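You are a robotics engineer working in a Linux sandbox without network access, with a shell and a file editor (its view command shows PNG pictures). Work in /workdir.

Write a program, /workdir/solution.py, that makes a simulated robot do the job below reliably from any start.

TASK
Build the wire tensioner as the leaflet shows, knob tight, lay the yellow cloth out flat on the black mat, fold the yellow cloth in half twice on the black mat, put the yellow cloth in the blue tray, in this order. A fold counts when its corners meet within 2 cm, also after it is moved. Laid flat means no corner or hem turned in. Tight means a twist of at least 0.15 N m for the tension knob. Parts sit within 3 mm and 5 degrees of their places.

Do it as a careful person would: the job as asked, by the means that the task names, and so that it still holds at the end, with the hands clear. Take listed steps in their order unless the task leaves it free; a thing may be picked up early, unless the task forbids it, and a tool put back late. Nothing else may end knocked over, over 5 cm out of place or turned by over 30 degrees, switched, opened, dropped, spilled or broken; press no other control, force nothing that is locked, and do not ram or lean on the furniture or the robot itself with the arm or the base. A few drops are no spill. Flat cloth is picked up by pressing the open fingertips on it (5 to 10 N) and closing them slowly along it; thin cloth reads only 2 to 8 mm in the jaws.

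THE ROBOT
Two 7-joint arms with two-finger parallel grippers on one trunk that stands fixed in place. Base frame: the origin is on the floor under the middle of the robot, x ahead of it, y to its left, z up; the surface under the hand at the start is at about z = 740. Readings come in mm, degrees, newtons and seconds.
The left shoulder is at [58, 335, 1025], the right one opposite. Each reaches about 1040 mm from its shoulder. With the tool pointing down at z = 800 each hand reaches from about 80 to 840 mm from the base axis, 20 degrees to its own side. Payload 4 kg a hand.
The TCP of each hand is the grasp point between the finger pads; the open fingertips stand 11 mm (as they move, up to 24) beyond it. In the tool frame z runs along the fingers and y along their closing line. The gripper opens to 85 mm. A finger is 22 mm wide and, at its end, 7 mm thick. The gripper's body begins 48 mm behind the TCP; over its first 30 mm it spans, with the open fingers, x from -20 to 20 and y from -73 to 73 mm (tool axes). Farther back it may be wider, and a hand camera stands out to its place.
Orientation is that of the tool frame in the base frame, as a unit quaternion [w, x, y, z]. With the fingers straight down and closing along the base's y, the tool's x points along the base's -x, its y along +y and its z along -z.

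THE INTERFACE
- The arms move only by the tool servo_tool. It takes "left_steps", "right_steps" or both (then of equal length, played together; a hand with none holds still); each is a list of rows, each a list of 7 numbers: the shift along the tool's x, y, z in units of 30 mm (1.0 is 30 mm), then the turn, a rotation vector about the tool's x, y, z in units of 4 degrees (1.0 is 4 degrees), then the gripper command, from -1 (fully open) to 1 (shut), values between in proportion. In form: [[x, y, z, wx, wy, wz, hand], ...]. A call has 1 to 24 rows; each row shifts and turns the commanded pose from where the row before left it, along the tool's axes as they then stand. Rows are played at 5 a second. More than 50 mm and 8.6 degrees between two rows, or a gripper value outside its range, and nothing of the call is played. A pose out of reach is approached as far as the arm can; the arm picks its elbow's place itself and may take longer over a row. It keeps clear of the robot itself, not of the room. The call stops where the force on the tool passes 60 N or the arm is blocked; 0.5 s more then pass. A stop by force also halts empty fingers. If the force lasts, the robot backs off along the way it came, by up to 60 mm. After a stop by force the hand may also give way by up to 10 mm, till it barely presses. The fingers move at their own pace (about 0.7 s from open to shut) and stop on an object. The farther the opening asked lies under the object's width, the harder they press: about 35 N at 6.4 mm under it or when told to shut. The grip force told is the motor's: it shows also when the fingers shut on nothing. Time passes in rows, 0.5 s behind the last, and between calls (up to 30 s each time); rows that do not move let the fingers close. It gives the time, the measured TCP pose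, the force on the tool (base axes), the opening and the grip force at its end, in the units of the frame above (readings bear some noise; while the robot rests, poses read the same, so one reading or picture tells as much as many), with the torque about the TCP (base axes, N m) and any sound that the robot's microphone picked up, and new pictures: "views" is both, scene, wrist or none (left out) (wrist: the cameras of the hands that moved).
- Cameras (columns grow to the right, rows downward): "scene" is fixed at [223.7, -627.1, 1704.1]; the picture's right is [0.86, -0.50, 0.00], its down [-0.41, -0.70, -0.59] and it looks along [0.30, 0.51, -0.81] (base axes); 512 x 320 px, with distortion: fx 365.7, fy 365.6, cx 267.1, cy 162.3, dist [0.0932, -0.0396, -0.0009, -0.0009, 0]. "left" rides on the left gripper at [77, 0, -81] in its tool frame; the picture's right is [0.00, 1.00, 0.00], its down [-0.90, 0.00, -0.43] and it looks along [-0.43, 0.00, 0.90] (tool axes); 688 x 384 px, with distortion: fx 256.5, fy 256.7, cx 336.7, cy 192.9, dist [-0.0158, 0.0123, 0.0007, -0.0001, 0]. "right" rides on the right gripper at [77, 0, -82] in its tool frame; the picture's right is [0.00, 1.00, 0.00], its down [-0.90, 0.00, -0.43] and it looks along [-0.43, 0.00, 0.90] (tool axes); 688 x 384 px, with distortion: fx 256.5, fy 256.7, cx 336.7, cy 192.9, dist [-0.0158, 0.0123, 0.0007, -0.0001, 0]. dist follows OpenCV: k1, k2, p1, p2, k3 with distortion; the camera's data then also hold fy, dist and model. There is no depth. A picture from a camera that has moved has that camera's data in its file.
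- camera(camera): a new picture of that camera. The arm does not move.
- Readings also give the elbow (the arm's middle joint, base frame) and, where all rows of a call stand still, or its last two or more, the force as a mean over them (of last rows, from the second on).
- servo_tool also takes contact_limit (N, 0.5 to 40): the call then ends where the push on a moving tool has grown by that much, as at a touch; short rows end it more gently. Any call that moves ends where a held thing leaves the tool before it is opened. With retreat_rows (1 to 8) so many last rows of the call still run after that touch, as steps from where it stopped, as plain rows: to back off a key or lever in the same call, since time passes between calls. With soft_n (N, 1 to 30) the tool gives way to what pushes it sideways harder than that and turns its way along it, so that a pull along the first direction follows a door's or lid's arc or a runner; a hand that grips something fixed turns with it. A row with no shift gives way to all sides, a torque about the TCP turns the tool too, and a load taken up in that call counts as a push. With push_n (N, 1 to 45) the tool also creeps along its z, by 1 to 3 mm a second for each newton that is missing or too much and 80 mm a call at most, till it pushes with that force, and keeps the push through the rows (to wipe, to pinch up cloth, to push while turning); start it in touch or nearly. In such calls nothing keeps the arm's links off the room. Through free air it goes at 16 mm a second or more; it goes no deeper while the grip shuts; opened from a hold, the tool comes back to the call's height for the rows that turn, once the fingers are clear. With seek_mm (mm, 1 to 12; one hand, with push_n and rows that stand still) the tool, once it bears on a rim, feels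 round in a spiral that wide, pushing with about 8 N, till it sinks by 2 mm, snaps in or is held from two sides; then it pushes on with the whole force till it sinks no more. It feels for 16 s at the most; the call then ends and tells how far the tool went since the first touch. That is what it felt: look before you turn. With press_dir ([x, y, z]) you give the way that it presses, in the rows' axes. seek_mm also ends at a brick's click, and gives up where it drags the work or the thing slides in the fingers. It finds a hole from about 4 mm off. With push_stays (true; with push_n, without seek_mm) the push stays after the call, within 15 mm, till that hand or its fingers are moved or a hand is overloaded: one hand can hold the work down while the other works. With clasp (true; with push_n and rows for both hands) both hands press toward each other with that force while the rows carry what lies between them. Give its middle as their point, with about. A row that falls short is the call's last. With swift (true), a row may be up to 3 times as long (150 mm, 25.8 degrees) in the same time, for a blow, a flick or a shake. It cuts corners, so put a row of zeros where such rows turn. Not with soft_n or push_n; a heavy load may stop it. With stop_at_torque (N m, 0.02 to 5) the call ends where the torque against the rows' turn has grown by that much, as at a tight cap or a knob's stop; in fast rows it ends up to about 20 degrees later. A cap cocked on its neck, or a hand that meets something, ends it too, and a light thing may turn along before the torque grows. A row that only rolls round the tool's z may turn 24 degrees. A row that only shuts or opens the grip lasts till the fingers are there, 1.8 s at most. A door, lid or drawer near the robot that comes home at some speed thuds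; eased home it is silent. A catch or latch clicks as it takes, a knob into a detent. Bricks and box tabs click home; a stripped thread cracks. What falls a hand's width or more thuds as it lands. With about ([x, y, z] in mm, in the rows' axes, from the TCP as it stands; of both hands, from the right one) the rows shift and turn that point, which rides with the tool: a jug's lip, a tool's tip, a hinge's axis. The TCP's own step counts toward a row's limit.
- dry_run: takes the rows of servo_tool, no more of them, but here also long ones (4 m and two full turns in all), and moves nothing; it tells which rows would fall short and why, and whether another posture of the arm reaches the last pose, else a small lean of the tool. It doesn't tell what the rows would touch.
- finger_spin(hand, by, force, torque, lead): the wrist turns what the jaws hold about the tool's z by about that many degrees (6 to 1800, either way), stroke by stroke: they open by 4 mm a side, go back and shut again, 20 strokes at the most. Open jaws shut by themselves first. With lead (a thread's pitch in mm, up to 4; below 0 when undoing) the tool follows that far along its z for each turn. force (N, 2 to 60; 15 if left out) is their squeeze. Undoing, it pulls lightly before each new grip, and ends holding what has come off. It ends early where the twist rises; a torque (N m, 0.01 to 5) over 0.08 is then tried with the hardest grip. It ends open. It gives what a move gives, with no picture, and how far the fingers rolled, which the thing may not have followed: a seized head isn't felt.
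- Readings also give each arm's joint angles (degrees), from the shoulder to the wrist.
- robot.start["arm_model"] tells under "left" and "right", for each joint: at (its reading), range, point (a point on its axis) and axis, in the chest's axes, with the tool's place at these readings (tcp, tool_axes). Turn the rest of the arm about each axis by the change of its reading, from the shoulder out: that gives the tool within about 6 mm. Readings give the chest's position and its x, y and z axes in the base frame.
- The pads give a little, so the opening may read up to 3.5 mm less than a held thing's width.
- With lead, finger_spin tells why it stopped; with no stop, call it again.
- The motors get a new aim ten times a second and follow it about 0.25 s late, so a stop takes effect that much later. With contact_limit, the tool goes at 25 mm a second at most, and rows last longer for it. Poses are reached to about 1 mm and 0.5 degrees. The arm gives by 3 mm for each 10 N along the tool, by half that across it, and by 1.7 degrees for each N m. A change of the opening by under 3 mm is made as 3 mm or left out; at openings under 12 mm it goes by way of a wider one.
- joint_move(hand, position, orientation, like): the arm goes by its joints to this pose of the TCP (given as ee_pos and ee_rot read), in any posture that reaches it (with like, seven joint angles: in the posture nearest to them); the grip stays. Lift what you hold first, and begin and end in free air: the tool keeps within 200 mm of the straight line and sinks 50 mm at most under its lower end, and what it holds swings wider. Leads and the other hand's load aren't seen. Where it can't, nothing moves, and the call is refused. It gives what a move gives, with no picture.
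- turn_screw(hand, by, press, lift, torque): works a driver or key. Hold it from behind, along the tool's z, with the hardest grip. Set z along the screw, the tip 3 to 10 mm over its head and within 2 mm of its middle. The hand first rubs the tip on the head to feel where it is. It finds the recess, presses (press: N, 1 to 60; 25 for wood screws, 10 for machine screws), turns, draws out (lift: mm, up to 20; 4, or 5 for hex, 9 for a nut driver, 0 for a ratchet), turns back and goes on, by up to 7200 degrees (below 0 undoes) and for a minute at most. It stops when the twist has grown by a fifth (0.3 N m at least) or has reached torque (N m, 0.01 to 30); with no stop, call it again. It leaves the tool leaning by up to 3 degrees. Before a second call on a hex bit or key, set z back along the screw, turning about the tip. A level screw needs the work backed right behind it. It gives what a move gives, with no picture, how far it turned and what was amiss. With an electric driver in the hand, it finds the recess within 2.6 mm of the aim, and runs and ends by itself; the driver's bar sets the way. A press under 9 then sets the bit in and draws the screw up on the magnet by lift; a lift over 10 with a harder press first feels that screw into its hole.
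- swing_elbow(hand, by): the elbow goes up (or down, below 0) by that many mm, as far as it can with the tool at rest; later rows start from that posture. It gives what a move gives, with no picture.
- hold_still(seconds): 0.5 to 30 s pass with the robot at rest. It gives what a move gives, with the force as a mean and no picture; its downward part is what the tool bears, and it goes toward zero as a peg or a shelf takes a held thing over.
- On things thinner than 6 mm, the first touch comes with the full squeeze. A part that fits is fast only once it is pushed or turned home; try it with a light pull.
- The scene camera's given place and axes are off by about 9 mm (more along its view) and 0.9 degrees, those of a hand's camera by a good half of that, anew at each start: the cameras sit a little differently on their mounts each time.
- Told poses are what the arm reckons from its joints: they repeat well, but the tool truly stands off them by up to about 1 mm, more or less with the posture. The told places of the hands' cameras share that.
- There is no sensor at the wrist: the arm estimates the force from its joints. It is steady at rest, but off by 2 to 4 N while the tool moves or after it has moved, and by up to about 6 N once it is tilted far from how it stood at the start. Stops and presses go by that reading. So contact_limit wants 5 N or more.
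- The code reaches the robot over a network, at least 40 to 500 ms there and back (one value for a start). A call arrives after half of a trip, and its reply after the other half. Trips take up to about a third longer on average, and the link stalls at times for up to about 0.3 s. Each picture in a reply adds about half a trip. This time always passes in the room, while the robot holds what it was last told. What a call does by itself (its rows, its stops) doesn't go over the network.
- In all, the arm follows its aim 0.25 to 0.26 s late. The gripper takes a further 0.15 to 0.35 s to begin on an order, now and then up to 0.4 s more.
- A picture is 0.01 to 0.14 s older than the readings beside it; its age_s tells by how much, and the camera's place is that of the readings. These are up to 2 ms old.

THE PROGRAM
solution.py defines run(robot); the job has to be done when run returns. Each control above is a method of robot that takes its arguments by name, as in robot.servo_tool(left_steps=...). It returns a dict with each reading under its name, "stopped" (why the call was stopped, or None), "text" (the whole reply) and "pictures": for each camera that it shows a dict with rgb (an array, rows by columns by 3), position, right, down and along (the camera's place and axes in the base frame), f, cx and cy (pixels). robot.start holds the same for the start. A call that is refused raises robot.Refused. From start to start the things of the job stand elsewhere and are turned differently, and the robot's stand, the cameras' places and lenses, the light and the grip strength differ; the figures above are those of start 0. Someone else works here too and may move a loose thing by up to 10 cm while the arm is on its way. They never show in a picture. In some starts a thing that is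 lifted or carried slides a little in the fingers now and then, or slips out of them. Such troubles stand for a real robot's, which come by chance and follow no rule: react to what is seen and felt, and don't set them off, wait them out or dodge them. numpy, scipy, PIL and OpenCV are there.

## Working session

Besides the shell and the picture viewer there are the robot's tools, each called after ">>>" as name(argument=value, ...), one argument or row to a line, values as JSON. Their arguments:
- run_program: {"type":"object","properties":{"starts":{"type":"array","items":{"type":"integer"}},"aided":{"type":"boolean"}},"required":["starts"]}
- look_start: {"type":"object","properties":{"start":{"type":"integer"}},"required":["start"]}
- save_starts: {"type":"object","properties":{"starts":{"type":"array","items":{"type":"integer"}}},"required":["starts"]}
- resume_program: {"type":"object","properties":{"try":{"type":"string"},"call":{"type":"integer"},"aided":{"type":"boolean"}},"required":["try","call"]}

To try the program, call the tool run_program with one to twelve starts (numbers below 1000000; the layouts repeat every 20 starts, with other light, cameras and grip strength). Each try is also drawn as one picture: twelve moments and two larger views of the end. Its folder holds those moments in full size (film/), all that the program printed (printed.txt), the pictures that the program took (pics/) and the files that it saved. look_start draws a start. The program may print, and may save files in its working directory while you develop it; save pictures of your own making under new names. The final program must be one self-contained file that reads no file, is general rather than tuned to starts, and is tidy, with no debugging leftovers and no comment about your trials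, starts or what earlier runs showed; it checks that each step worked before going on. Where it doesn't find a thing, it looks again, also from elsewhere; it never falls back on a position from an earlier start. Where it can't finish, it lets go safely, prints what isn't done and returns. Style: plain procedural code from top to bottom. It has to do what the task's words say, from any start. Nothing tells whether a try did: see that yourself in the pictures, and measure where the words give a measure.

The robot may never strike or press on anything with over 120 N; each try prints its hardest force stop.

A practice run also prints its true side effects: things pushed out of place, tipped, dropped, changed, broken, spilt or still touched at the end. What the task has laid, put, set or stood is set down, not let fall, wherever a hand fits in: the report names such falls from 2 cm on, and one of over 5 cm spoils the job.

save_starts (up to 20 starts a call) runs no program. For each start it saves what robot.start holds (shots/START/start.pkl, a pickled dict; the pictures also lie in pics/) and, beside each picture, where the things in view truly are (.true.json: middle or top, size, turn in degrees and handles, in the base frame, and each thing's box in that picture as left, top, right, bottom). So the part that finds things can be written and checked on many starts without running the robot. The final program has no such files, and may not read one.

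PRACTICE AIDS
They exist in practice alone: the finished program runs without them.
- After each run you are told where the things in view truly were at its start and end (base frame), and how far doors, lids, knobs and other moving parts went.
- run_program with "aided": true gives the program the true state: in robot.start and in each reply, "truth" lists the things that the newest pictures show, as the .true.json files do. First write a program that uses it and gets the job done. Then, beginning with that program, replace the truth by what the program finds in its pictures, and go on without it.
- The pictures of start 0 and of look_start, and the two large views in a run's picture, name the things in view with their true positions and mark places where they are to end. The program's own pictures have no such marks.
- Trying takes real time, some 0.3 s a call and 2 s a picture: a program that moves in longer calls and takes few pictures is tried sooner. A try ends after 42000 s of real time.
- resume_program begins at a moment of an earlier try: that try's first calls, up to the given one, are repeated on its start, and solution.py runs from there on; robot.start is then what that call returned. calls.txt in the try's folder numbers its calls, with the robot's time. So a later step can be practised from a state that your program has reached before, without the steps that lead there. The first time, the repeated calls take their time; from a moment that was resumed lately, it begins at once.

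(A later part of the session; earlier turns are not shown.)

```bash
cd /workdir/dev; cat p6*.py
```

```text
# ---------------------------------------------------------------- handling the cloth

PINCH_GAP, PINCH_INSET, PINCH_FORCE = 48.0, 12, 9.0
ROUNDS = 60


def pinch_from(place, direction, share=1.0, gap=PINCH_GAP):
    """A pinch with one fingertip at this place and the other a gap away; share is how much of the way the first one sweeps."""
    return {"at": place + gap / 2 * unit(direction), "line": bearing(direction), "gap": gap, "share": share}


def pinch_along_hem(stretch, inward):
    """A pinch that gathers the corner at the start of a stretch of outline along its hem."""
    along = unit(stretch[PINCH_INSET + 48] - stretch[PINCH_INSET])
    return pinch_from(stretch[PINCH_INSET] + 9 * unit(inward - along * (inward @ along)), along)


def pinch_across_tip(outline, index, gap=PINCH_GAP):
    """A pinch that takes a point of the outline from both sides."""
    before, after = outline.take([index - 35, index + 35], 0, mode="wrap")
    across = unit(after - before)
    inward = heading(bearing(across) + 90)
    middle = (before + after) / 2
    middle = middle + max(20 - (middle - outline[index]) @ inward, 0) * inward
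    return pinch_from(middle - gap / 2 * across, across, 0.5, gap)


def room_at(xy, yaw, gap):
    """The least distance from a hand that works on the mat here to the things that stand round it."""
    low, tall = foot_obstacles()
    return room_for_hand(xy, yaw, gap, low + [(world["rims"], 8)], tall + [(world["leaflet"], -35)])


def fit_hand(hand, pinch, turn, goal):
    """The pinch with a yaw at which this hand can make it and then bring it, turned by so much, to the goal; or None."""
    options = []
    for yaw in np.arange(-540, 540, 180) + (pinch["line"] + 90) % 180:
        strain = max(abs(yaw - middle_yaw(hand, pinch["at"])), abs(yaw + turn - middle_yaw(hand, goal)))
        room = room_at(pinch["at"], yaw, pinch["gap"])
        if strain < 163 and room > 4 and reaches(hand, tip_pose(hand, pinch["at"], 0, yaw, level=pinch["gap"] > 0)):
            room = min(room, *(room_at(goal + (x, 0), yaw + turn, pinch["gap"]) for x in (-40, 0, 40)))
            options.append((strain + 4 * max(25 - room, 0), yaw))
    return dict(pinch, yaw=min(options)[1]) if options else None


def sweep_jaws(pinches, opening, force):
    """Shut or open the jaws slowly with the fingertips pressed on the cloth, each finger going its share of the way."""
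    steps = {}
    for hand, pinch in pinches.items():
        shares = np.concatenate([np.zeros(3), np.linspace(0, 1, 12), [1]])
        gaps = (pinch["gap"] + 6) * shares if opening else pinch["gap"] * (1 - shares)
        drift = (pinch["share"] - 0.5) * np.sign(heading(pinch["line"]) @ heading(pinch["yaw"] + 90))
        steps[hand + "_steps"] = [[0.0, float(drift * (before - gap) / 30), 0.0, 0.0, 0.0, 0.0, grip_for(gap)]
                                  for before, gap in zip(gaps, gaps[1:])]
        arm[hand]["grip"] = grip_for(gaps[-1])
    if note(bot.servo_tool(**steps, push_n=force))["stopped"]:
        set_jaws({hand: pinch["gap"] * opening for hand, pinch in pinches.items()}, 5)


def fingertips(hand):
    """The place over which the hand's shut fingertips stand."""
    return (arm[hand]["pose"][:3] + tip_reach(0) * axes_of(arm[hand]["pose"])[:, 2])[:2]


def gripping(hands):
    return all(0.6 < arm[hand]["gap"] < 30 for hand in hands)


def hover(pinches, height):
    for hand, pinch in pinches.items():
        arm[hand]["grip"] = grip_for(pinch["gap"])
    poses = {hand: tip_pose(hand, pinch["at"], height, pinch["yaw"], level=True) for hand, pinch in pinches.items()}
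    return cross_over(poses, over_stud(), step=48)


def pinch_up(pinches, above=28):
    """Press the open fingertips on the cloth and shut them along it. Returns whether every hand has hold of it."""
    if not hover(pinches, above):
        log("hover missed", [(arm[h]["pose"], pinches[h]) for h in pinches])
        return False
    follow({hand: [tip_pose(hand, pinch["at"], 1, pinch["yaw"], level=True)] for hand, pinch in pinches.items()}, 5, contact_limit=8)
    sweep_jaws(pinches, False, PINCH_FORCE)
    log("pinched", [(h, arm[h]["gap"], arm[h]["pose"].round()) for h in pinches])
    return gripping(pinches)


def finger_pose(xy, height, gap, yaw, lean, toward):
    """The pose with the inner edge of the fingertip that lies toward this side this high over a place."""
    pose = pose_at(xy, world["mat_z"] + height, yaw, lean)
    axes = axes_of(pose)
    pose[:3] -= tip_reach(gap) * axes[:, 2] + gap / 2 * axes[:, 1] * np.sign(axes[:2, 1] @ toward)
    return pose


def work_jaws(hand, pose_for, gaps, **options):
    """Take the jaws from the first of these openings through the others, the hand moving as the poses that go with them do."""
    arm[hand]["grip"] = grip_for(gaps[-1])
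    rows = [row_between(pose_for(before), pose_for(gap), grip_for(gap)) for before, gap in zip(gaps, gaps[1:])]
    if note(bot.servo_tool(**{hand + "_steps": rows}, **options))["stopped"]:
        set_jaws({hand: gaps[-1]})


def take_folded_edge(hand, spot, inward, yaw, first, layers):
    """Set one fingertip on a spot of the cloth and sweep the folded edge up against it with the other. Returns whether it is held.

    The hand leans just so much that the one finger bears the load while the other skims the mat."""
    def pose_for(gap, height=0.0):
        return finger_pose(spot, height, gap, yaw, lean_toward(inward, min(np.degrees(0.9 * layers / (gap + 7)), 10)), inward)

    arm[hand]["grip"] = grip_for(first)
    if not travel(hand, pose_for(first, 40), over_stud(), step=48):
        return False
    lower(hand, pose_for(first, 2), 5, 8)
    work_jaws(hand, pose_for, [first] * 3 + list(np.linspace(first, 0, 15)) + [0], push_n=8)
    log("edge", arm[hand]["gap"]); shoot(hand, "edge")
    return gripping([hand])


def carry(stations, step, holders=None):
    """Take the held cloth through these stations, each a pose for every hand.

    Returns whether the hands, or the holders among them, have come to the last one and still hold it."""
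    hands = list(stations[0])
    for attempt in range(5):
        follow({hand: [poses[hand] for poses in stations] for hand in hands}, step)
        misses = [max(miss(hand, poses[hand]) for hand in hands) for poses in stations]
        if misses[-1] < 10 or not gripping(holders or hands):
            break
        log("short", [(stations[-1][h].round(), arm[h]["pose"].round(), arm[h]["joints"].round()) for h in hands], DBG["reply"]["text"].split("time_s")[0][:200])
        stations = stations[min(np.argmin(misses) + attempt % 2, len(stations) - 1):]
    return gripping(holders or hands) and misses[-1] < 25


def let_go():
    """Set down on the mat whatever the hands still hold, and open them."""
    holders = [hand for hand in HANDS if gripping([hand])]
    if len(holders) == 1 and arm[holders[0]]["pose"][2] > world["mat_z"] + 50:
        hand = holders[0]
        other = HANDS[hand == "left"]
        park(other)
        drape(hand, arm[hand]["pose"][3], arm[hand]["pose"][2] - world["mat_z"])
    elif holders:
        follow({hand: [tip_pose(hand, arm[hand]["pose"], 8, arm[hand]["pose"][3])] for hand in holders}, 20, contact_limit=8)
    set_jaws({hand: 60 for hand in HANDS})


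# ---------------------------------------------------------------- laying the cloth out flat

def drape_line(hand):
    """Where this hand ends when it drapes the cloth across the mat, and the direction in which it goes."""
    middle = world["mat"]["middle"]
    return np.array([min(middle[0] + 150, 700), middle[1] + 10 + 130 * SIDE[hand]]), heading(38 * SIDE[hand])


def drape(hand, yaw, length):
    """Let the cloth hang from one hand and trail it out over the mat, so that its lowest corner ends up showing."""
    end, way = drape_line(hand)
    run = min(length + 110, 500)
    here = arm[hand]["pose"]
    lifted = [tip_pose(hand, here, 150, here[3]), tip_pose(hand, (here[:2] + end - run * way) / 2, length, (here[3] + yaw) / 2)]
    lifted = [pose for pose in lifted if pose[2] > here[2]]
    stations = [(run, length), (run - 45, length - 25), (45, 45), (0, 6)]
    carry([{hand: pose} for pose in lifted + [tip_pose(hand, end - back * way, height, yaw) for back, height in stations]], 35)
    world["last held"] = [end]
    set_jaws({hand: 50})


def heap_in(picture, centre, half):
    """The outline of the heap of cloth in this picture, or None."""
    outline = cloth_in([picture], centre, half, 20)
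    return outline if outline is not None and area_of(outline) > 6000 else None


def note_rims(picture):
    """Add the pale or blue things that stand beside the mat to those that the fingers keep off."""
    rgb, valid, origin = top_view(picture, world["mat"]["middle"] + (120, 220), 320, world["table"] + 35, 3.0)
    points = origin + 3.0 * np.argwhere(valid & (rgb[..., 2] > 0.75 * rgb[..., 0] + 10))
    camera = picture["position"]
    on_table = points + (points - camera[:2]) * 35 / (camera[2] - world["table"] - 35)
    world["rims"] = np.vstack([world["rims"], points[within_rectangle(on_table, world["mat"]) < -8]])


def find_heap():
    """Look over the table for the cloth. Returns the hand on its side, and its outline."""
    for hand, y in (("left", 340), ("left", 120), ("left", 540), ("right", -150), ("right", -400)):
        xy = np.array([min(world["mat"]["middle"][0], 540), world["mat"]["middle"][1] + y])
        arm[hand]["grip"] = -1.0
        park(HANDS[hand == "left"])
        travel(hand, viewing_pose(xy, world["table"] + 440, 90 * SIDE[hand], 10), over_stud(), step=48, within=15)
        picture = shoot(hand)
        note_rims(picture)
        heap = heap_in(picture, xy + (80, 0), 400)
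        if heap is not None:
            return hand, heap
    raise Trouble("the yellow cloth was not found")


def corner_pinch(hand, heap, inset):
    """Look from straight above at the heap's near corner on the mat's side. Returns a pinch on it, or None."""
    outward = heading(-135 * SIDE[hand])
    corner = heap[np.argmax(heap @ outward)]
    for _ in range(4):
        yaw = wrist_yaws(hand, corner, bearing(heap.mean(0) - corner) + 90 * SIDE[hand], 360.0) or [180 * SIDE[hand]]
        travel(hand, viewing_pose(corner, world["table"] + 270, yaw[0], 15), over_stud(), step=48, within=15)
        heap = heap_in(shoot(hand), corner, 300)
        if heap is None:
            return None
        before, corner = corner, heap[np.argmax(heap @ outward - 0.2 * np.linalg.norm(heap - corner, axis=1))]
        if distance(corner, before) < 20:
            inward = unit(heap.mean(0) - corner)
            pinch = pinch_from(corner + inset * inward, inward, gap=38)
            return dict(pinch, yaw=yaw[0] + wrap(pinch["line"] + 90 - yaw[0], 180))
    return None


def fetch_cloth():
    """Pinch the heap by a corner and tow it out over the mat, so that the hems beside that corner come to lie straight."""
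    for attempt in range(8):
        hand, heap = find_heap()
        pinch = corner_pinch(hand, heap, 20 + 7 * attempt)
        if pinch is None:
            continue
        if pinch_up({hand: pinch}, 60):
            start = pinch["at"]
            end = np.array([min(world["mat"]["middle"][0] + 20, 560), world["mat"]["middle"][1] - 150 * SIDE[hand]])
            turn = wrap(bearing(start - end) - pinch["line"])
            stations = ((0, 60, 0), (0.12, 130, 0), (0.55, 130, 0), (0.9, 65, 10), (1.06, 50, 30), (1, 8, 30))
            if carry([{hand: tip_pose(hand, start + share * (end - start), height, pinch["yaw"] + min(2 * share, 1) * turn,
                                      lean=lean_toward(end - start, lean))} for share, height, lean in stations], 25):
                set_jaws({hand: 50})
                return
        let_go()
    raise Trouble("the yellow cloth could not be picked up")


def cloth_middle(depth, width, way):
    """Where the middle of a cloth this deep and wide should lie: on the mat, with room ahead of the hem that is held."""
    mat = world["mat"]
    play = np.maximum((mat["sides"] - (depth, width)) / 2 - 16, 0)
    wanted = (min(mat["middle"][0] + way * (150 - depth / 2), 560), max(mat["middle"][1] + 15, 30))
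    return np.clip(wanted, mat["middle"] - play, mat["middle"] + play)


def plan_spread(pinches, inward, depth, ridges=False):
    """Share two pinches out between the hands, so that the cloth, which lies inward of them, can be laid along x; or None.

    With ridges, the pinches gather the cloth along the direction in which it is laid."""
    for first, second in sorted((pinches, pinches[::-1]), key=lambda pair: -pair[0]["at"][1]):
        turn = wrap(90 - bearing(first["at"] - second["at"]))
        way = -np.sign(heading(bearing(inward) + turn)[0])
        middle = cloth_middle(depth, LONG_SIDE + SHORT_SIDE - depth, way) if depth >= SHORT_SIDE else cloth_middle(360, 400, 0)
        fitted = {hand: fit_hand(hand, pinch, turn, middle + (way * (depth / 2 - 30), 150 * SIDE[hand]))
                  for hand, pinch in zip(HANDS, (first, second))}
        if abs(turn) < 115 and all(fitted.values()):
            return {"pinches": fitted, "turn": turn, "way": way, "middle": middle, "depth": depth, "ridges": ridges}
    return None


def pair_poses(middle, half, turn, height, yaws, level=False, lean=(0.0, 0.0)):
    """Poses for both hands, half this far to either side of a middle; unturned, the left one lies toward +y."""
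    return {hand: tip_pose(hand, middle + half * heading(turn + 90 * SIDE[hand]), height, yaws[hand] + turn, level, lean) for hand in HANDS}


def held_pair():
    """The middle between both hands' fingertips, half their distance, how far the pair is turned, and their yaws if it were not."""
    left, right = map(fingertips, HANDS)
    turn = wrap(bearing(left - right) - 90)
    return (left + right) / 2, distance(left, right) / 2, turn, {hand: arm[hand]["pose"][3] - turn for hand in HANDS}


def lift_pair(goal, goal_turn, height, taut):
    """Raise the cloth between both hands and bring it, hanging free, over the goal. Returns whether they still hold it.

    If it slips from one hand before it has left the mat, the other lays it back."""
    middle, half, turn, yaws = held_pair()
    via = (middle + world["mat"]["middle"]) / 2 if distance(middle, goal) > 150 else middle
    count, lying = int(abs(goal_turn - turn) // 25) + 1, pair_poses(middle, half, turn, 6, yaws)
    half += taut
    stations = [pair_poses((middle + via) / 2, half, turn, 0.45 * height, yaws), pair_poses(via, half, turn, height, yaws)]
    for share in np.arange(1, count + 1) / count:
        stations.append(pair_poses(via + share * (goal - via), half, turn + share * (goal_turn - turn), height, yaws))
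    if carry(stations, 35):
        return True
    if arm["left"]["pose"][2] < world["mat_z"] + 0.85 * height:
        follow({hand: [lying[hand]] for hand in HANDS}, 25)
    return False


def draw_taut(height, longest):
    """Draw the hands apart, at most this far, till the cloth pulls. Returns half the distance at which it is just taut."""
    middle, half, turn, yaws = held_pair()
    if 2 * half < longest:
        follow({hand: [pose] for hand, pose in pair_poses(middle, longest / 2, turn, height, yaws).items()}, 4, contact_limit=5)
    log("taut", round(half), round(held_pair()[1]), round(longest / 2), [(arm[h]["force"][1], arm[h]["gap"]) for h in HANDS])
    return max(held_pair()[1] - 8, half)


def spread(job):
    """Lift the cloth by two pinches, touch it down on a shallow slope and trail it out over the mat.

    Returns whether it was held by the ends of a diagonal."""
    pinches, depth, ridges, forward = job["pinches"], job["depth"], job["ridges"], np.array([job["way"], 0.0])
    limit = 175 if job["way"] > 0 else world["mat"]["middle"][0] + 222
    start = job["middle"] - min(job["way"] * (job["middle"][0] - limit), depth / 2 + 110) * forward
    hanging = depth - PINCH_GAP - 7 if ridges else min(depth + 31, LONG_SIDE - 9)
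    taut = np.clip((LONG_SIDE + SHORT_SIDE - depth - 14 - distance(*(pinch["at"] for pinch in pinches.values()))) / 2, 0, 20)
    if not (pinch_up(pinches) and lift_pair(start, 0, hanging + 16, taut if ridges else 0)):
        let_go()
        return False
    _, half, _, yaws = held_pair()
    if ridges:
        yaws = {hand: yaw + wrap(90 - yaw, 180) for hand, yaw in yaws.items()}
    else:
        beyond = sum(PINCH_INSET + PINCH_GAP if pinch["share"] == 1 else 22 for pinch in pinches.values())
        half = draw_taut(hanging + 16, np.hypot(LONG_SIDE, SHORT_SIDE) - beyond - 30)
        depth = 240 if 2 * half + beyond > 385 else LONG_SIDE if 2 * half + beyond < 318 else SHORT_SIDE
        hanging = depth - 9
        log("span", round(2 * half + beyond), job["depth"], depth)
    end = job["middle"] + (hanging - depth / 2) * forward
    while half > 80 and min(room_at(end - back * forward + (0, SIDE[hand] * half), yaws[hand], PINCH_GAP)
                            for hand in HANDS for back in (0, 50)) < 6:
        half -= 10

    def poses(stations):
        return [pair_poses(end - back * forward, half, 0, height, yaws, height < 50, lean_toward(forward, lean))
                for back, height, lean in stations]

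    run = distance(start, end)
    trailing = poses([(run, hanging + 16, 0), (0.9 * hanging + 0.1 * run, hanging - 14, 0), (55, 45, 0), (0, 28, 0)])
    landing = poses([(0, 24, 25), (4, 7, 25), (7, 5, 12), (7, 4, 0)] if ridges else [(-4, 3, 0)])
    if not (carry(trailing, 25) and carry(landing, 8)):
        let_go()
        return False
    sweep_jaws(pinches, True, 3)
    world["last held"] = [end + (depth - hanging) * forward + (0, SIDE[hand] * half) for hand in HANDS]
    return depth < SHORT_SIDE


def press_and_draw(spots, shifts, force=6):
    """Press each hand's shut fingers on a spot of the cloth and draw it along the mat."""
    poses, moves = {}, {hand: np.pad(shifts[hand], (0, 4)) for hand in HANDS}
    for hand in HANDS:
        press = fit_hand(hand, {"at": spots[hand], "line": bearing(shifts[hand]), "gap": 0}, 0, spots[hand] + shifts[hand])
        if press is None:
            log("no draw", hand, spots[hand])
            return
        ends = [tip_pose(hand, spots[hand] + share * shifts[hand], 1, press["yaw"]) - share * moves[hand] for share in (0, 1)]
        poses[hand], arm[hand]["grip"] = max(ends, key=lambda pose: np.hypot(*pose[4:])), 1.0
    if cross_over({hand: pose + (0, 0, 27, 0, 0, 0) for hand, pose in poses.items()}, over_stud(), step=48):
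        follow({hand: [pose] for hand, pose in poses.items()}, 5, contact_limit=8)
        follow({hand: [arm[hand]["pose"]] * 3 + [arm[hand]["pose"] + moves[hand]] for hand in HANDS}, 4, push_n=force)
        log("drawn", [arm[h]["force"] for h in HANDS], [arm[h]["joints"][[3, 5]] for h in HANDS])
    else: log("hover missed in draw", poses)


def pull_hem(outline, far):
    """Press the shut fingers on both corners of the far or the near hem and draw the slack out of the cloth."""
    corners = corners_of(outline)
    ends = corners[[2, 1]] if far else corners[[3, 0]]
    across = unit(ends[0] - ends[1])
    outward = heading(bearing(across) + (-90 if far else 90))
    lacking = np.maximum(np.tile(full_sides(outline), 2) - sides_of(outline) - 4, 0)
    room = world["mat"]["sides"][0] / 2 - ((ends - world["mat"]["middle"]) @ outward).max()
    overhang = max(8 - within_rectangle(corners[[3, 0]] if far else corners[[2, 1]], world["mat"]).min(), 0)
    pull = np.clip(lacking[::2].max() + 25 + overhang, 8, max(room - 10, 8)) * outward
    widen = min(lacking[1 if far else 3] / 2 + 2, 15) * across
    spots = {hand: end - 11 * outward - 14 * SIDE[hand] * across for hand, end in zip(HANDS, ends)}
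    press_and_draw(spots, {hand: pull + SIDE[hand] * widen for hand in HANDS})


def just_held(tip):
    return any(distance(tip["at"], place) < 75 for place in world["last held"])


def hem_spread(outline, tips):
    """The spread by the stretch of outline that looks most like a whole hem, or None."""
    jobs = []
    wide_open = area_of(outline) > 0.7 * LONG_SIDE * SHORT_SIDE
    for first in tips:
        for last in tips:
            stretch = stretch_of(outline, first, last)
            chord = distance(first["at"], last["at"])
            if not (170 < chord < LONG_SIDE + 15 and len(stretch) < min(1.6 * chord, LONG_SIDE + 40)):
                continue
            inward = inward_of(stretch)
            length = min((LONG_SIDE, SHORT_SIDE), key=lambda side: abs(side - len(stretch) + 3))
            bulge = -((stretch - stretch[0]) @ inward).min()
            score = 1 / (1 + ((length - len(stretch)) / 50) ** 2 + (bulge / 25) ** 2)
            ridges = wide_open and chord > length - 45 and all(65 < tip["angle"] < 115 and tip["blunt"] < 10 for tip in (first, last))
            pinches = []
            for tip, way in ((first, 1), (last, -1)):
                score *= np.sqrt(tip["score"]) * (0.65 if just_held(tip) else 1.0)
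                hem, side = (outline.take(tip["index"] + sense * np.arange(70), 0, mode="wrap") for sense in (way, -way))
                if ridges:
                    pinches.append(pinch_along_hem(side, hem[-1] - hem[0]))
                elif distance(hem[60], side[60]) < 62:
                    pinches.append(pinch_across_tip(outline, tip["index"]))
                else:
                    pinches.append(pinch_along_hem(hem, inward))
            job = plan_spread(pinches, inward, LONG_SIDE + SHORT_SIDE - length, ridges)
            if job:
                jobs.append(dict(job, score=score * (1 - abs(job["turn"]) / 1000)))
    return max(jobs, key=lambda job: job["score"], default=None)


def diagonal_spread(outline):
    """The spread by the two ends of the cloth if it lies stretched out from corner to corner, or None."""
    apart = np.linalg.norm(outline[::3, None] - outline[None, ::3], axis=-1)
    ends = 3 * np.array(np.unravel_index(apart.argmax(), apart.shape))
    if apart.max() < 365:
        return None
    across = heading(bearing(outline[ends[0]] - outline[ends[1]]) + 90)
    pinches = [pinch_across_tip(outline, end) for end in ends]
    return plan_spread(pinches, across * -np.sign(across[0]), 240) or plan_spread(pinches, across * np.sign(across[0]), 240)


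def drape_by_tip(outline, tips, skip):
    """Drape the cloth from one of its tips, the most corner-like but for so many. Returns whether a hand could get at one."""
    tips = [tip for tip in tips if not just_held(tip)] or tips
    tips = sorted(tips, key=lambda tip: -tip["score"])
    for tip in tips[skip % len(tips):] + tips if tips else []:
        for hand in HANDS:
            end, way = drape_line(hand)
            turn = wrap(bearing(-way) - bearing(tip["inward"]))
            pinch = fit_hand(hand, pinch_across_tip(outline, tip["index"]), turn, end)
            if pinch:
                park(HANDS[hand == "left"])
                if pinch_up({hand: pinch}):
                    drape(hand, pinch["yaw"] + turn, 440)
                else:
                    let_go()
                return True
    return False


def is_ear(missing):
    return 6.5 < missing < 30


def shows_ear(outline):
    corners = corners_of(outline)
    return any(is_ear(corner_end(outline, corners[k], outward_at(corners, k))[1]) for k in range(4))


def ears_of(outline):
    """Look at each corner from just outside it. Returns those that are turned in: hand, place, outward direction, depth."""
    corners, ears = corners_of(outline), []
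    for pair in ((2, 1), (3, 0)):
        for hand in HANDS:
            arm[hand]["grip"] = -1.0
        cross_over({hand: viewing_pose(corners[k] + 40 * outward_at(corners, k), world["table"] + 260, 90 * SIDE[hand], 20)
                    for hand, k in zip(HANDS, pair)}, over_stud(), step=48, within=15)
        for hand, k in zip(HANDS, pair):
            seen, outward = cloth_in([shoot(hand)], corners[k], 110), outward_at(corners, k)
            end, missing = corner_end(outline if seen is None else seen, corners[k], outward)
            tear("corner", k, end, outward, missing)
            if is_ear(missing):
                ears.append((hand, end - max(12 - missing, 0) * outward, outward, max(missing, 12)))
    return ears


def nip_ear(hand, spot, yaw, height):
    """Shut the jaws just clear of the cloth, on a tip that stands up from it. Returns whether they hold a single layer."""
    arm[hand]["grip"] = grip_for(56)
    go(hand, tip_pose(hand, spot, 40, yaw, level=True))
    go(hand, tip_pose(hand, spot, height, yaw, level=True), step=8, within=0.8)
    set_jaws({hand: 0}, 12)
    hold(hand, 2)
    log("nip", arm[hand]["gap"])
    return 0.6 < arm[hand]["gap"] < 2.1


def bend_back(hand, hinge, outward, depth):
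    """Straighten a corner's tip that stays turned in, by bending it as far the other way.

    A tip that lies underneath is first brought to the top by turning the whole corner over."""
    pinch = fit_hand(hand, {"at": hinge, "line": bearing(outward), "gap": 56}, 0, hinge - 135 * outward)
    park(HANDS[hand == "left"])
    if pinch is None or not hover({hand: pinch}, 40):
        log("no room for ear")
        return
    yaw = pinch["yaw"]

    def along(*stations):
        return carry([{hand: tip_pose(hand, hinge - back * outward, height, yaw, lean=lean_toward(outward, lean))}
                      for back, height, lean in stations], 10)

    def let_fall(toward):
        work_jaws(hand, lambda gap: finger_pose(hinge, 0, gap, yaw, arm[hand]["pose"][4:], -toward), [0, 15, 30, 45, 45])
        go(hand, at_height(hand, arm[hand]["pose"][2] + 35), step=10)

    if nip_ear(hand, hinge, yaw, 3.5):
        along((10, 25, 0), (45, 42, 0), (85, 20, 0), (92, 6, 0))
        tsee("over", hand)
        along((80, 28, 0), (45, 42, -10), (16, 28, -25))
    else:
        set_jaws({hand: 56})
        if take_folded_edge(hand, hinge - (depth + 10) * outward, -outward, yaw, depth + 24, 1):
            along((depth + 25, 30, 0), (depth + 54, 36, 0), (depth + 98, 8, 0))
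            let_fall(-outward)
            if nip_ear(hand, hinge - (2 * depth + 109) * outward, yaw, 5) or gripping([hand]):
                along((110, 35, 0), (55, 45, 0), (8, 20, 0), (0, 4, 0))
    let_fall(outward)


def lay_flat():
    """Work the cloth open on the mat till it lies flat. Returns its outline.

    Draped from a corner it shows the opposite one; spread by both it is a triangle; spread by a hem it opens."""
    best_share, stalls, drapes, bends, triangle, pulls = 0.0, 0, 0, 0, False, []
    for _ in range(ROUNDS):
        outline = look_at_mat()
        tlog("VIEW")
        if outline is None or np.mean(within_rectangle(outline, world["mat"]) > -25) < 0.5:
            fetch_cloth()
            continue
        share = area_of(outline) / LONG_SIDE / SHORT_SIDE
        if share > 0.8: log("true", *flatness())
        ears = ears_of(outline) if share > 0.87 and bends < 3 and (lies_flat(outline) or shows_ear(outline)) else []
        for ear in ears:
            bend_back(*ear)
        if ears:
            bends, pulls = bends + 1, pulls or [False, True]
            continue
        if share > 0.8 and lies_flat(outline) and on_mat(outline):
            return outline
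        if share > 0.8 and pulls and corners_show(outline, 9):
            log("pull", pulls)
            pull_hem(outline, pulls.pop())
            continue
        stalls = 0 if share > best_share + 0.02 else stalls + 1
        best_share = max(best_share, share)
        tips = tips_of(outline)
        hem = hem_spread(outline, tips)
        diagonal = None if triangle or share > 0.6 else diagonal_spread(outline)
        least = 0.03 if triangle or share > 0.6 else 0.6 if diagonal else 0.4
        job = hem if hem and hem["score"] > least else diagonal
        log("choice", round(share, 2), stalls, hem and round(hem["score"], 2), bool(diagonal), job and (job is hem, round(job["turn"]), job["way"], job["depth"], job["ridges"]))
        if job and stalls < (8 if share > 0.8 else 3):
            triangle, bends, pulls = spread(job), 0, [job["way"] < 0, job["way"] > 0]
            continue
        if not drape_by_tip(outline, tips, drapes // 3):
            fetch_cloth()
        best_share, stalls, drapes, triangle, pulls = 0.0, 0, drapes + 1, False, []
    raise Trouble("the cloth does not lie flat")
```

```bash
cd /workdir/dev; cat p8_job.py; cat dbg.py; cat cl.py; cat c35.py; cat c45.py; cat c46.py; cat go.sh
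```

```text
# ---------------------------------------------------------------- the job

ATTEMPTS = 10


def after(step, outline):
    """Do a step on the cloth and set down what is still held if it fails. Returns the cloth's outline on the mat."""
    if not step(outline):
        log("FAIL", step.__name__)
        let_go()
    return look_at_mat()


def fold_twice(outline):
    """Fold the flat cloth twice. Returns its outline, or None if a fold has come out badly."""
    outline = square_up(outline)
    if outline is None or area_of(outline) < 0.9 * LONG_SIDE * SHORT_SIDE:
        return None
    outline = after(first_fold, outline)
    peek("FOLD1", outline)
    if not is_strip(outline) or spread_of(settled_tips("right", outline, 1)[0]) > MEET:
        return None
    for _ in range(3):
        if is_strip(outline):
            outline = after(second_fold, outline)
            peek("FOLD2", outline)
    if not is_packet(outline):
        return None
    tips, hems = settled_tips("right", outline, 1)
    world["covered"] = ((tips[:, :2] - world["bottom corner"]) @ hems.T).max(0)
    return outline if corners_meet(tips, hems) else None


def lies_in_tray():
    """Whether the cloth lies in the tray with its corners together."""
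    tray, picture = find_tray()
    outline = cloth_in([picture], tray["middle"], 200, 4)
    peek("TRAY", outline)
    log("inside", outline is not None and round(within_rectangle(outline, tray).min()))
    world["covered"] = world["covered"] + CREEP
    return is_packet(outline) and within_rectangle(outline, tray).min() > -6 and corners_meet(*settled_tips("left", outline, 0))


def do_job(left_to_do):
    """Do the steps in their order, and keep the list of those that are not done."""
    survey()
    build_tensioner()
    del left_to_do[0]
    log("BUILT")
    fetch_cloth()
    cloth_steps = list(left_to_do)
    for _ in range(ATTEMPTS):
        left_to_do[:] = cloth_steps
        outline = lay_flat()
        log("FLAT")
        del left_to_do[0]
        outline = fold_twice(outline)
        if outline is not None and put_in_tray(outline) and lies_in_tray():
            left_to_do.clear()
            return
        let_go()
    raise Trouble("the cloth's corners did not stay together")


def run(robot):
    global bot
    bot = robot
    begin(robot)
    note(robot.start)
    note_cameras(robot.start)
    left_to_do = ["build the tensioner", "lay the cloth out flat", "fold the cloth twice", "put the cloth in the tray"]
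    try:
        do_job(left_to_do)
    except (Trouble, robot.Refused) as reason:
        print("Not done: %s (%s)." % (", ".join(left_to_do), reason))
        log("TROUBLE", reason)
        let_go()
    for hand in HANDS:
        park(hand)
    log("DONE", left_to_do)


# ---------------------------------------------------------------- dev only
import pickle, time
np.set_printoptions(precision=1, suppress=True, linewidth=200)
DBG = {"n": 0, "truth": {}, "t0": time.time(), "time": 0}
_note = note
def note(reply):
    DBG["time"] = reply.get("time_s", DBG["time"]); DBG["reply"] = reply
    odd = [k + ":" + str(v) for k, v in reply.items() if "sound" in k or "hear" in k]
    if reply.get("stopped") and "torque grew" not in reply["stopped"] and "force on the tool changed" not in reply["stopped"]: odd.append(reply["stopped"])
    if odd: log("!!", *odd)
    return _note(reply)
def truth_of(reply):
    t = reply.get("truth") or []
    if isinstance(t, dict): t = t["things"]
    T = {}
    for x in t: T.setdefault(x["name"], []).append(x)
    DBG["truth"].update(T)
    return T
_shoot = shoot
class _Tap:
    def __init__(s, r): s.r = r; s.Refused = r.Refused; s.start = r.start
    def __getattr__(s, k): return getattr(s.r, k)
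    def camera(s, camera):
        DBG["cam"] = s.r.camera(camera=camera); return DBG["cam"]
def begin(robot):
    global bot
    bot = _Tap(robot); note(robot.start)
    if "left" in robot.start.get("pictures", {}) and "right" in robot.start["pictures"]: note_cameras(robot.start)
def shoot(hand, tag=""):
    picture = _shoot(hand); reply = DBG["cam"]
    import inspect
    DBG["n"] += 1
    name = "s%03d_%s_%s" % (DBG["n"], hand[0], tag or inspect.stack()[1].function)
    T = truth_of(reply)
    meta = {k: v for k, v in picture.items() if k != "rgb"}
    pickle.dump({"pic": meta, "truth": T, "arm": arm, "world": world, "time": DBG["time"]}, open(name + ".pkl", "wb"))
    cv2.imwrite(name + ".png", picture["rgb"][..., ::-1])
    return picture
def log(*a):
    with open("log.txt", "a") as f: print("[%.0f|%.0f|s%d]" % (DBG["time"], time.time() - DBG["t0"], DBG["n"]), *a, file=f)
def tcloth():
    c = DBG["truth"].get("yellow cloth", [None])[0]
    return c and (np.array(c["own_corners"]), c["lies_open"], c["top_z"])
def variant(robot):
    return int(abs(robot.start["left_ee_pos"][0] * 10 + robot.start["right_ee_pos"][1] * 10))
def tlog(tag):
    c = tcloth()
    if c: log(tag, c[0].round().astype(int).tolist(), c[1], c[2], [round(arm[h]["gap"], 1) for h in HANDS])
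def apart():
    c = tcloth()[0]; d = lambda i, j: round(float(np.linalg.norm(c[i] - c[j])))
    return {"03": d(0, 3), "12": d(1, 2), "01": d(0, 1), "max": max(d(i, j) for i in range(4) for j in range(i))}
def tsee(tag, cam="right"):
    truth_of(bot.camera(camera=cam)); tlog(tag)
def flatness():
    c, share, top = tcloth(); s = np.linalg.norm(np.roll(c, -1, 0) - c, axis=1)
    return "open %.2f top %.0f short" % (share, top - 742), (np.array([300, 340, 300, 340]) - s).round().astype(int).tolist()
def both(tag):
    for hand in HANDS: shoot(hand, tag)
def tshear():
    c = tcloth()[0][:, :2]; q = c - c.mean(0); c = c[[int(np.argmax(q @ k)) for k in ((-1, -1), (1, -1), (1, 1), (-1, 1))]]
    return shear_of(np.roll(c, int(distance(c[0], c[1]) > distance(c[1], c[2])), 0))
def closeups(corner, out, tag, views=((15, 150, 10), (85, 140, 20))):
    arm["left"]["grip"] = -1.0
    for n, (off, h, back) in enumerate(views):
        yaw = wrist_yaws("left", corner, out + 180, 360.0)
        if not yaw: continue
        pose = viewing_pose(corner + off * heading(out), world["table"] + h, yaw[0], back)
        if not reaches("left", pose) or room_for_hand(pose[:2], pose[3], 85, [], [(world["leaflet"], -35)]) < 8: log("no closeup", n); continue
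        travel("left", pose, over_stud(), step=48, within=15); shoot("left", tag + "_d%d" % n)
def peek(tag, outline):
    if outline is None: return log(tag, None)
    if tag == "FOLD1" and tcloth(): name_layers(outline)
    DBG["holder"] = "left"
    tlayers(tag, None)
def tbottom(bottom, hems):
    return (hems @ (bottom - tcloth()[0][DBG["order"][0]])[:2]).round()
def tlayers(tag, cam):
    if cam: shoot(cam, tag)
    if not tcloth(): return
    c = tcloth()[0]
    if "order" not in DBG: return tlog(tag)
    c = c[DBG["order"]]; far = heading(DBG["far"]); R = np.array([[*far, 0], [far[1], -far[0], 0], [0, 0, 1]]); f = lambda v: (v @ R.T).round().astype(int).tolist()
    h = DBG.get("holder", "left"); tip = arm[h]["pose"][:3] + 24.3 * axes_of(arm[h]["pose"])[:, 2]
    log(tag, c[0].round().astype(int).tolist(), f(c[1:] - c[0]), "tip", f(c[2:] - tip), "max", apart()["max"], "open", tcloth()[1], "top", tcloth()[2], "gap", [round(arm[h]["gap"], 1) for h in HANDS])
def name_layers(outline):
    c = tcloth()[0]; o = np.argsort(c[:, 1]); a, b = sorted(o[:2], key=lambda i: c[i, 2])
    near = lambda i: min(o[2:], key=lambda j: (abs(i - j) == 2))
    DBG["order"] = [a, b, near(b), near(a)]; k = corners_of(outline); DBG["far"] = bearing(k[1] - k[0]); DBG["holder"] = "left"
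def tear(tag, k, end, outward, missing):
    if not tcloth(): return log(tag, k, round(missing, 1))
    t = tcloth()[0]; j = int(np.argmin([distance(end, q) for q in t]))
    if j % 2 or missing > 5: log(tag, k, "own", j, "missing %.1f in %.0f z %.0f" % (missing, (end - t[j, :2]) @ outward, t[j, 2] - 743))
ROUNDS, ATTEMPTS = 22, 3
def snap(hand, tag):
    shoot(hand, tag); c = tcloth()
    if c:
        t = c[0][DBG["own"]]; tip = arm[hand]["pose"][:3] + 24.3 * axes_of(arm[hand]["pose"])[:, 2]; o = DBG["out"]
        f = lambda p: [round(float((p[:2] - DBG["hinge"]) @ o)), round(float((p[:2] - DBG["hinge"]) @ [-o[1], o[0]])), round(float(p[2] - 742))]
        log(tag, "corner", f(t), "hand", f(tip), "gap", arm[hand]["gap"], "opp", f(c[0][DBG["own"] - 2])[:2], c[1])
def name_ear(hinge, outward):
    t = tcloth()[0]; DBG.update(own=int(np.argmin([distance(hinge, q) for q in t])), hinge=hinge, out=outward)
def watched(hand, hinge, outward, depth):
    name_ear(hinge, outward)
    pinch = fit_hand(hand, {"at": hinge, "line": bearing(outward), "gap": 56}, 0, hinge - 135 * outward)
    park(HANDS[hand == "left"]); hover({hand: pinch}, 40); yaw = pinch["yaw"]; snap(hand, "hover")
    def along(*stations):
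        return carry([{hand: tip_pose(hand, hinge - back * outward, height, yaw, lean=lean_toward(outward, lean))} for back, height, lean in stations], 10)
    def let_fall(toward):
        work_jaws(hand, lambda gap: finger_pose(hinge, 0, gap, yaw, arm[hand]["pose"][4:], -toward), [0, 15, 30, 45, 45]); snap(hand, "opened")
        go(hand, at_height(hand, arm[hand]["pose"][2] + 35), step=10); snap(hand, "risen")
    take_folded_edge(hand, hinge - (depth + 10) * outward, -outward, yaw, depth + 24, 1); snap(hand, "taken")
    along((depth + 25, 30, 0)); snap(hand, "up"); along((depth + 54, 36, 0), (depth + 98, 8, 0)); snap(hand, "in")
    let_fall(-outward)
    spot = hinge - (2 * depth + 109) * outward
    arm[hand]["grip"] = grip_for(56)
    go(hand, tip_pose(hand, spot, 40, yaw, level=True)); go(hand, tip_pose(hand, spot, 5, yaw, level=True), step=8, within=0.8); snap(hand, "down")
    for g in (35, 18, 0): set_jaws({hand: g}, 4); snap(hand, "g%d" % g)
    along((110, 35, 0), (55, 45, 0)); snap(hand, "back"); along((8, 20, 0), (0, 4, 0)); snap(hand, "landed")
    let_fall(outward)
def run(robot):
    restore(robot)
    outline = look_at_mat(); tlog("VIEW")
    for ear in ears_of(outline): watched(*ear)
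    outline = look_at_mat(); tlog("VIEW")
def run(robot):
    begin(robot); survey(); search_table(False); park("right"); log("BUILT")
    fetch_cloth()
    for _ in range(3):
        outline = look_at_mat(); tlog("VIEW")
        share = area_of(outline) / LONG_SIDE / SHORT_SIDE
        if share > 0.87:
            for ear in ears_of(outline):
                watched(*ear); outline = look_at_mat(); tlog("VIEW")
            break
        job = hem_spread(outline, tips_of(outline))
        if not job: break
        log("choice", share, 0, job["score"], (True, job["turn"], job["ridges"]))
        spread(job)
    for hand in HANDS: park(hand)
#!/bin/bash
# go.sh cN.py 'python line'
cd /workdir/dev; echo "$2" > v.py; ./mk.sh cl.py state.py $1 v.py
```

```bash
cd /workdir/dev; cat p5_cloth.py; cat bb.py; cat ep.py
```

```text
# ---------------------------------------------------------------- seeing the cloth

LONG_SIDE, SHORT_SIDE = 340.0, 300.0


def yellow_in(picture, centre, half, z):
    """Where a top view shows the cloth's colour, where it is valid, and the place of each of its pixels."""
    rgb, valid, origin = top_view(picture, centre, half, z)
    places = origin + np.moveaxis(np.indices(valid.shape), 0, -1)
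    red, green, blue = np.moveaxis(blur(rgb, 0.7) + 4, -1, 0)
    wood = world["wood"] + 4
    yellower = green - blue * wood[1] / wood[2]
    yellow = (yellower > 0.08 * green) & (ndimage.maximum_filter(yellower, 5) > 0.2 * green) & (green - blue > 15)
    warm = (red - blue > 0.25 * red) & (red - blue > 15) & (within_rectangle(places, world["mat"]) > 5)
    past_blur = red - blue > 0.35 * ndimage.maximum_filter(red - blue, 5)
    return (yellow | warm) & past_blur & (red > green) & valid, valid, places


def cloth_in(pictures, centre, half, height=1.0):
    """The outline of the cloth, each spot taken from the nearest camera that sees it; None if there is hardly any."""
    yellow, nearest = False, np.inf
    for picture in pictures:
        seen, valid, places = yellow_in(picture, centre, half, world["mat_z"] + height)
        away = np.where(valid, np.linalg.norm(places - picture["position"][:2], axis=-1), np.inf)
        yellow, nearest = np.where(away < nearest, seen, yellow), np.minimum(away, nearest)
    patch = largest(closed(opened(yellow, 1), 3))
    return outline_of(patch, places[0, 0]) if patch.sum() > 2500 else None


def area_of(outline):
    return cv2.contourArea(np.float32(outline))


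def outline_of(patch, origin):
    """Points a millimetre apart round a patch, anticlockwise."""
    points = max(cv2.findContours(np.uint8(patch), cv2.RETR_EXTERNAL, cv2.CHAIN_APPROX_NONE)[0], key=len)[:, 0, ::-1]
    points = ndimage.gaussian_filter1d(points + origin, 1.5, axis=0, mode="wrap")
    if cv2.contourArea(np.float32(points), oriented=True) < 0:
        points = points[::-1]
    points = np.vstack([points, points[:1]])
    run = np.append(0, np.cumsum(np.linalg.norm(np.diff(points, axis=0), axis=1)))
    return np.column_stack([np.interp(np.arange(0, run[-1], 1.0), run, points[:, k]) for k in (0, 1)])


def tips_of(outline):
    """The outline's pointed places, each with how much it looks like a corner of the cloth lying flat (0 to 1)."""
    ahead, behind = np.roll(outline, -22, 0) - outline, np.roll(outline, 22, 0) - outline
    angles = np.degrees(np.angle((behind @ [1, 1j]) / (ahead @ [1, 1j]))) % 360
    tips = []
    for index in np.flatnonzero((angles < 130) & (angles == ndimage.minimum_filter1d(angles, 45, mode="wrap"))):
        sides, middles, crooked = [], [], 0.0
        for way in (1, -1):
            points = outline.take(index + way * np.arange(5, 45), 0, mode="wrap")
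            _, spread, axes = np.linalg.svd(points - points.mean(0), full_matrices=False)
            sides.append(axes[0] * np.sign(axes[0] @ (points[-1] - points[0])))
            middles.append(points.mean(0))
            crooked += spread[1] / np.sqrt(len(points))
        angle = (bearing(sides[1]) - bearing(sides[0])) % 360
        run = np.linalg.lstsq(np.column_stack([sides[0], -sides[1]]), middles[1] - middles[0], rcond=None)[0]
        blunt = np.linalg.norm(outline - middles[0] - run[0] * sides[0], axis=1).min()
        doubt = (max(angle - 95, 0) / 15) ** 2 + (max(80 - angle, 0) / 50) ** 2 + (max(blunt - 2, 0) / 8) ** 2 + (crooked / 3) ** 2
        tips.append({"at": outline[index], "index": index, "angle": angle, "blunt": blunt, "score": 1 / (1 + doubt),
                     "inward": unit(unit(ahead[index]) + unit(behind[index]))})
    return tips


def stretch_of(outline, first, last):
    """The outline from one tip on to another."""
    return outline.take(first["index"] + np.arange((last["index"] - first["index"]) % len(outline) + 1), 0, mode="wrap")


def inward_of(stretch):
    """The direction from a stretch of outline into the cloth."""
    return heading(bearing(stretch[-1] - stretch[0]) + 90)


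def corners_of(outline):
    """The four outermost points of an outline that is taken for a rectangle: near right, far right, far left, near left."""
    angle = wrap(cv2.minAreaRect(np.float32(outline))[2], 90)
    return np.array([outline[np.argmax(outline @ heading(angle - 135 + 90 * k))] for k in range(4)])


def sides_of(outline):
    """The distances between those corners: right, far, left and near side."""
    corners = corners_of(outline)
    return np.linalg.norm(np.roll(corners, -1, 0) - corners, axis=1)


def full_sides(outline):
    """The cloth's own depth and width as it lies."""
    sides = sides_of(outline)
    return np.array((LONG_SIDE, SHORT_SIDE) if sides[0] + sides[2] > sides[1] + sides[3] else (SHORT_SIDE, LONG_SIDE))


def corners_show(outline, blunt):
    """Whether all four corners are square and no blunter than this."""
    tips = [tip for tip in tips_of(outline) if 65 < tip["angle"] < 112 and tip["blunt"] < blunt]
    return all(any(distance(tip["at"], corner) < 8 for tip in tips) for corner in corners_of(outline))


def outward_at(corners, k):
    return -unit(unit(corners[k - 1] - corners[k]) + unit(corners[k - 3] - corners[k]))


def corner_end(outline, near, outward):
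    """The middle of the outline's end in this direction near a place, and how much of a square corner is missing there."""
    away = np.linalg.norm(outline - near, axis=1)
    points, side = outline[away < away.min() + 60], heading(bearing(outward) + 90)
    reach = (points @ outward).max()
    across = points[points @ outward > reach - 7] @ side
    return reach * outward + (across.min() + across.max()) / 2 * side, np.ptp(across) / 2 - 7


def deepest_dent(outline):
    """How far the outline draws in from the lines between its corners."""
    frame = np.float32(corners_of(outline))
    return max(cv2.pointPolygonTest(frame, (float(x), float(y)), True) for x, y in outline[::3])


def lies_flat(outline):
    """Whether the outline is that of the whole cloth, with every corner and every hem out."""
    lacking = np.tile(full_sides(outline), 2) - sides_of(outline)
    log("flat?", lacking, corners_show(outline, 6), round(deepest_dent(outline), 1), round(area_of(outline) / LONG_SIDE / SHORT_SIDE, 3), [round(t["blunt"], 1) for t in tips_of(outline)])
    return (corners_show(outline, 7) and lacking.max() < 12 and deepest_dent(outline) < 13
            and area_of(outline) > 0.955 * LONG_SIDE * SHORT_SIDE)


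def on_mat(outline):
    return within_rectangle(outline, world["mat"]).min() > -2


def look_at_mat():
    """Look down on the mat with both hands. Returns the cloth's outline, or None."""
    poses = {}
    for hand in HANDS:
        arm[hand]["grip"] = -1.0
        xy = (min(world["mat"]["middle"][0], 560), world["mat"]["middle"][1] + 10 + 100 * SIDE[hand])
        poses[hand] = viewing_pose(xy, world["table"] + 380, 90 * SIDE[hand], 10)
    if not cross_over(poses, over_stud(), step=48, within=15) or any(map(contorted, HANDS)):
        for hand in HANDS:
            park(hand)
        cross_over(poses, over_stud(), step=48, within=15)
    return cloth_in([shoot(hand) for hand in HANDS], world["mat"]["middle"], 330)
import sys,glob,re
for run in sys.argv[1:]:
  for d in sorted(glob.glob('/workdir/runs/%s*'%run)):
    row=None
    for l in open(d+'/log.txt'):
        m=re.match(r'\[(\d+)\|\d+\|s(\d+)\] (\S+) ?(.*)',l)
        if not m: continue
        t,s,tag,rest=m.groups()
        if tag=='corner' and 'own' in rest:
            m=re.match(r'(\d) own (\d) missing (\S+) in (\S+) z (\S+)',rest)
            if row and '->' in row and m[2]==own: print(row,'in%s z%s'%(m[4],m[5])); row=None
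            if 6.5<float(m[3])<30 and not row: row='%s s%s k%s e%s m%.0f in%s z%s:'%(d[14:].replace('_start',':'),s,m[1],m[2],float(m[3]),m[4],m[5]); own=m[2]
        elif row:
            if tag in('nip','edge') and '[' not in rest: row+=' %s%s'%(tag[0],rest)
            if tag=='short' and 'SH' not in row: row+=' SH'
            if tag=='!!': row+=' !!'
            if tag=='no': row+=' noroom'
            if tag=='VIEW': row+=' -> '+rest.split(']] ')[1][:4]
            if tag in('choice','pull','FLAT') and '->' in row: print(row); row=None
import sys,glob,re,numpy as np
for run in sys.argv[1:]:
  for d in sorted(glob.glob('/workdir/runs/%s*'%run)):
    C=None; row=d[-2:]+' '; t0=None
    for l in open(d+'/log.txt'):
        l=l.replace('np.float64','').replace('array','')
        m=re.match(r'\[(\d+)\|\d+\|s(\d+)\] (\S+) ?(.*)',l)
        if not m: continue
        t,s,tag,rest=m.groups(); t=int(t)
        if tag in('BUILT','FOLD2','TRAY','FOLD1'): t0=t; C=None; row=d[-2:]+' '+tag[0]+' '
        if t0 is None: continue
        if tag=='VIEW':
            m=re.match(r'(\[\[.*?\]\]) ([\d.]+)',rest)
            if m: C=np.array(eval(m.group(1))); row+='%.0f '%(100*float(m.group(2)))
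        if tag=='choice': kind='H' if '(True' in rest else 'D' if '(False' in rest else 'T'; kind='R' if rest.endswith('True)') else kind
        if tag=='pinched':
            if C is None: row+='f '; continue
            xy=[np.array([float(a),float(b)]) for a,b in re.findall(r'\(\[ *([-\d.]+), *([-\d.]+),',rest)]
            row+=(kind if len(xy)>1 else 'T')+'('+','.join('%d:%d'%(np.linalg.norm(C[:,:2]-p,axis=1).argmin(),np.linalg.norm(C[:,:2]-p,axis=1).min()) for p in xy)+') '
        if tag=='corner' and 'own' in rest:
            m=re.match(r'\d own (\d) missing (\S+) in (\S+) z (\S+)',rest)
            if float(m.group(2))>6.5: row+='<e%s in%s z%s> '%(m.group(1),m.group(3),m.group(4))
        if tag=='pull': row+='P '
        if tag in('FLAT','TROUBLE') and len(row)>6: print(row,tag,t-t0); row=''; t0=None
```

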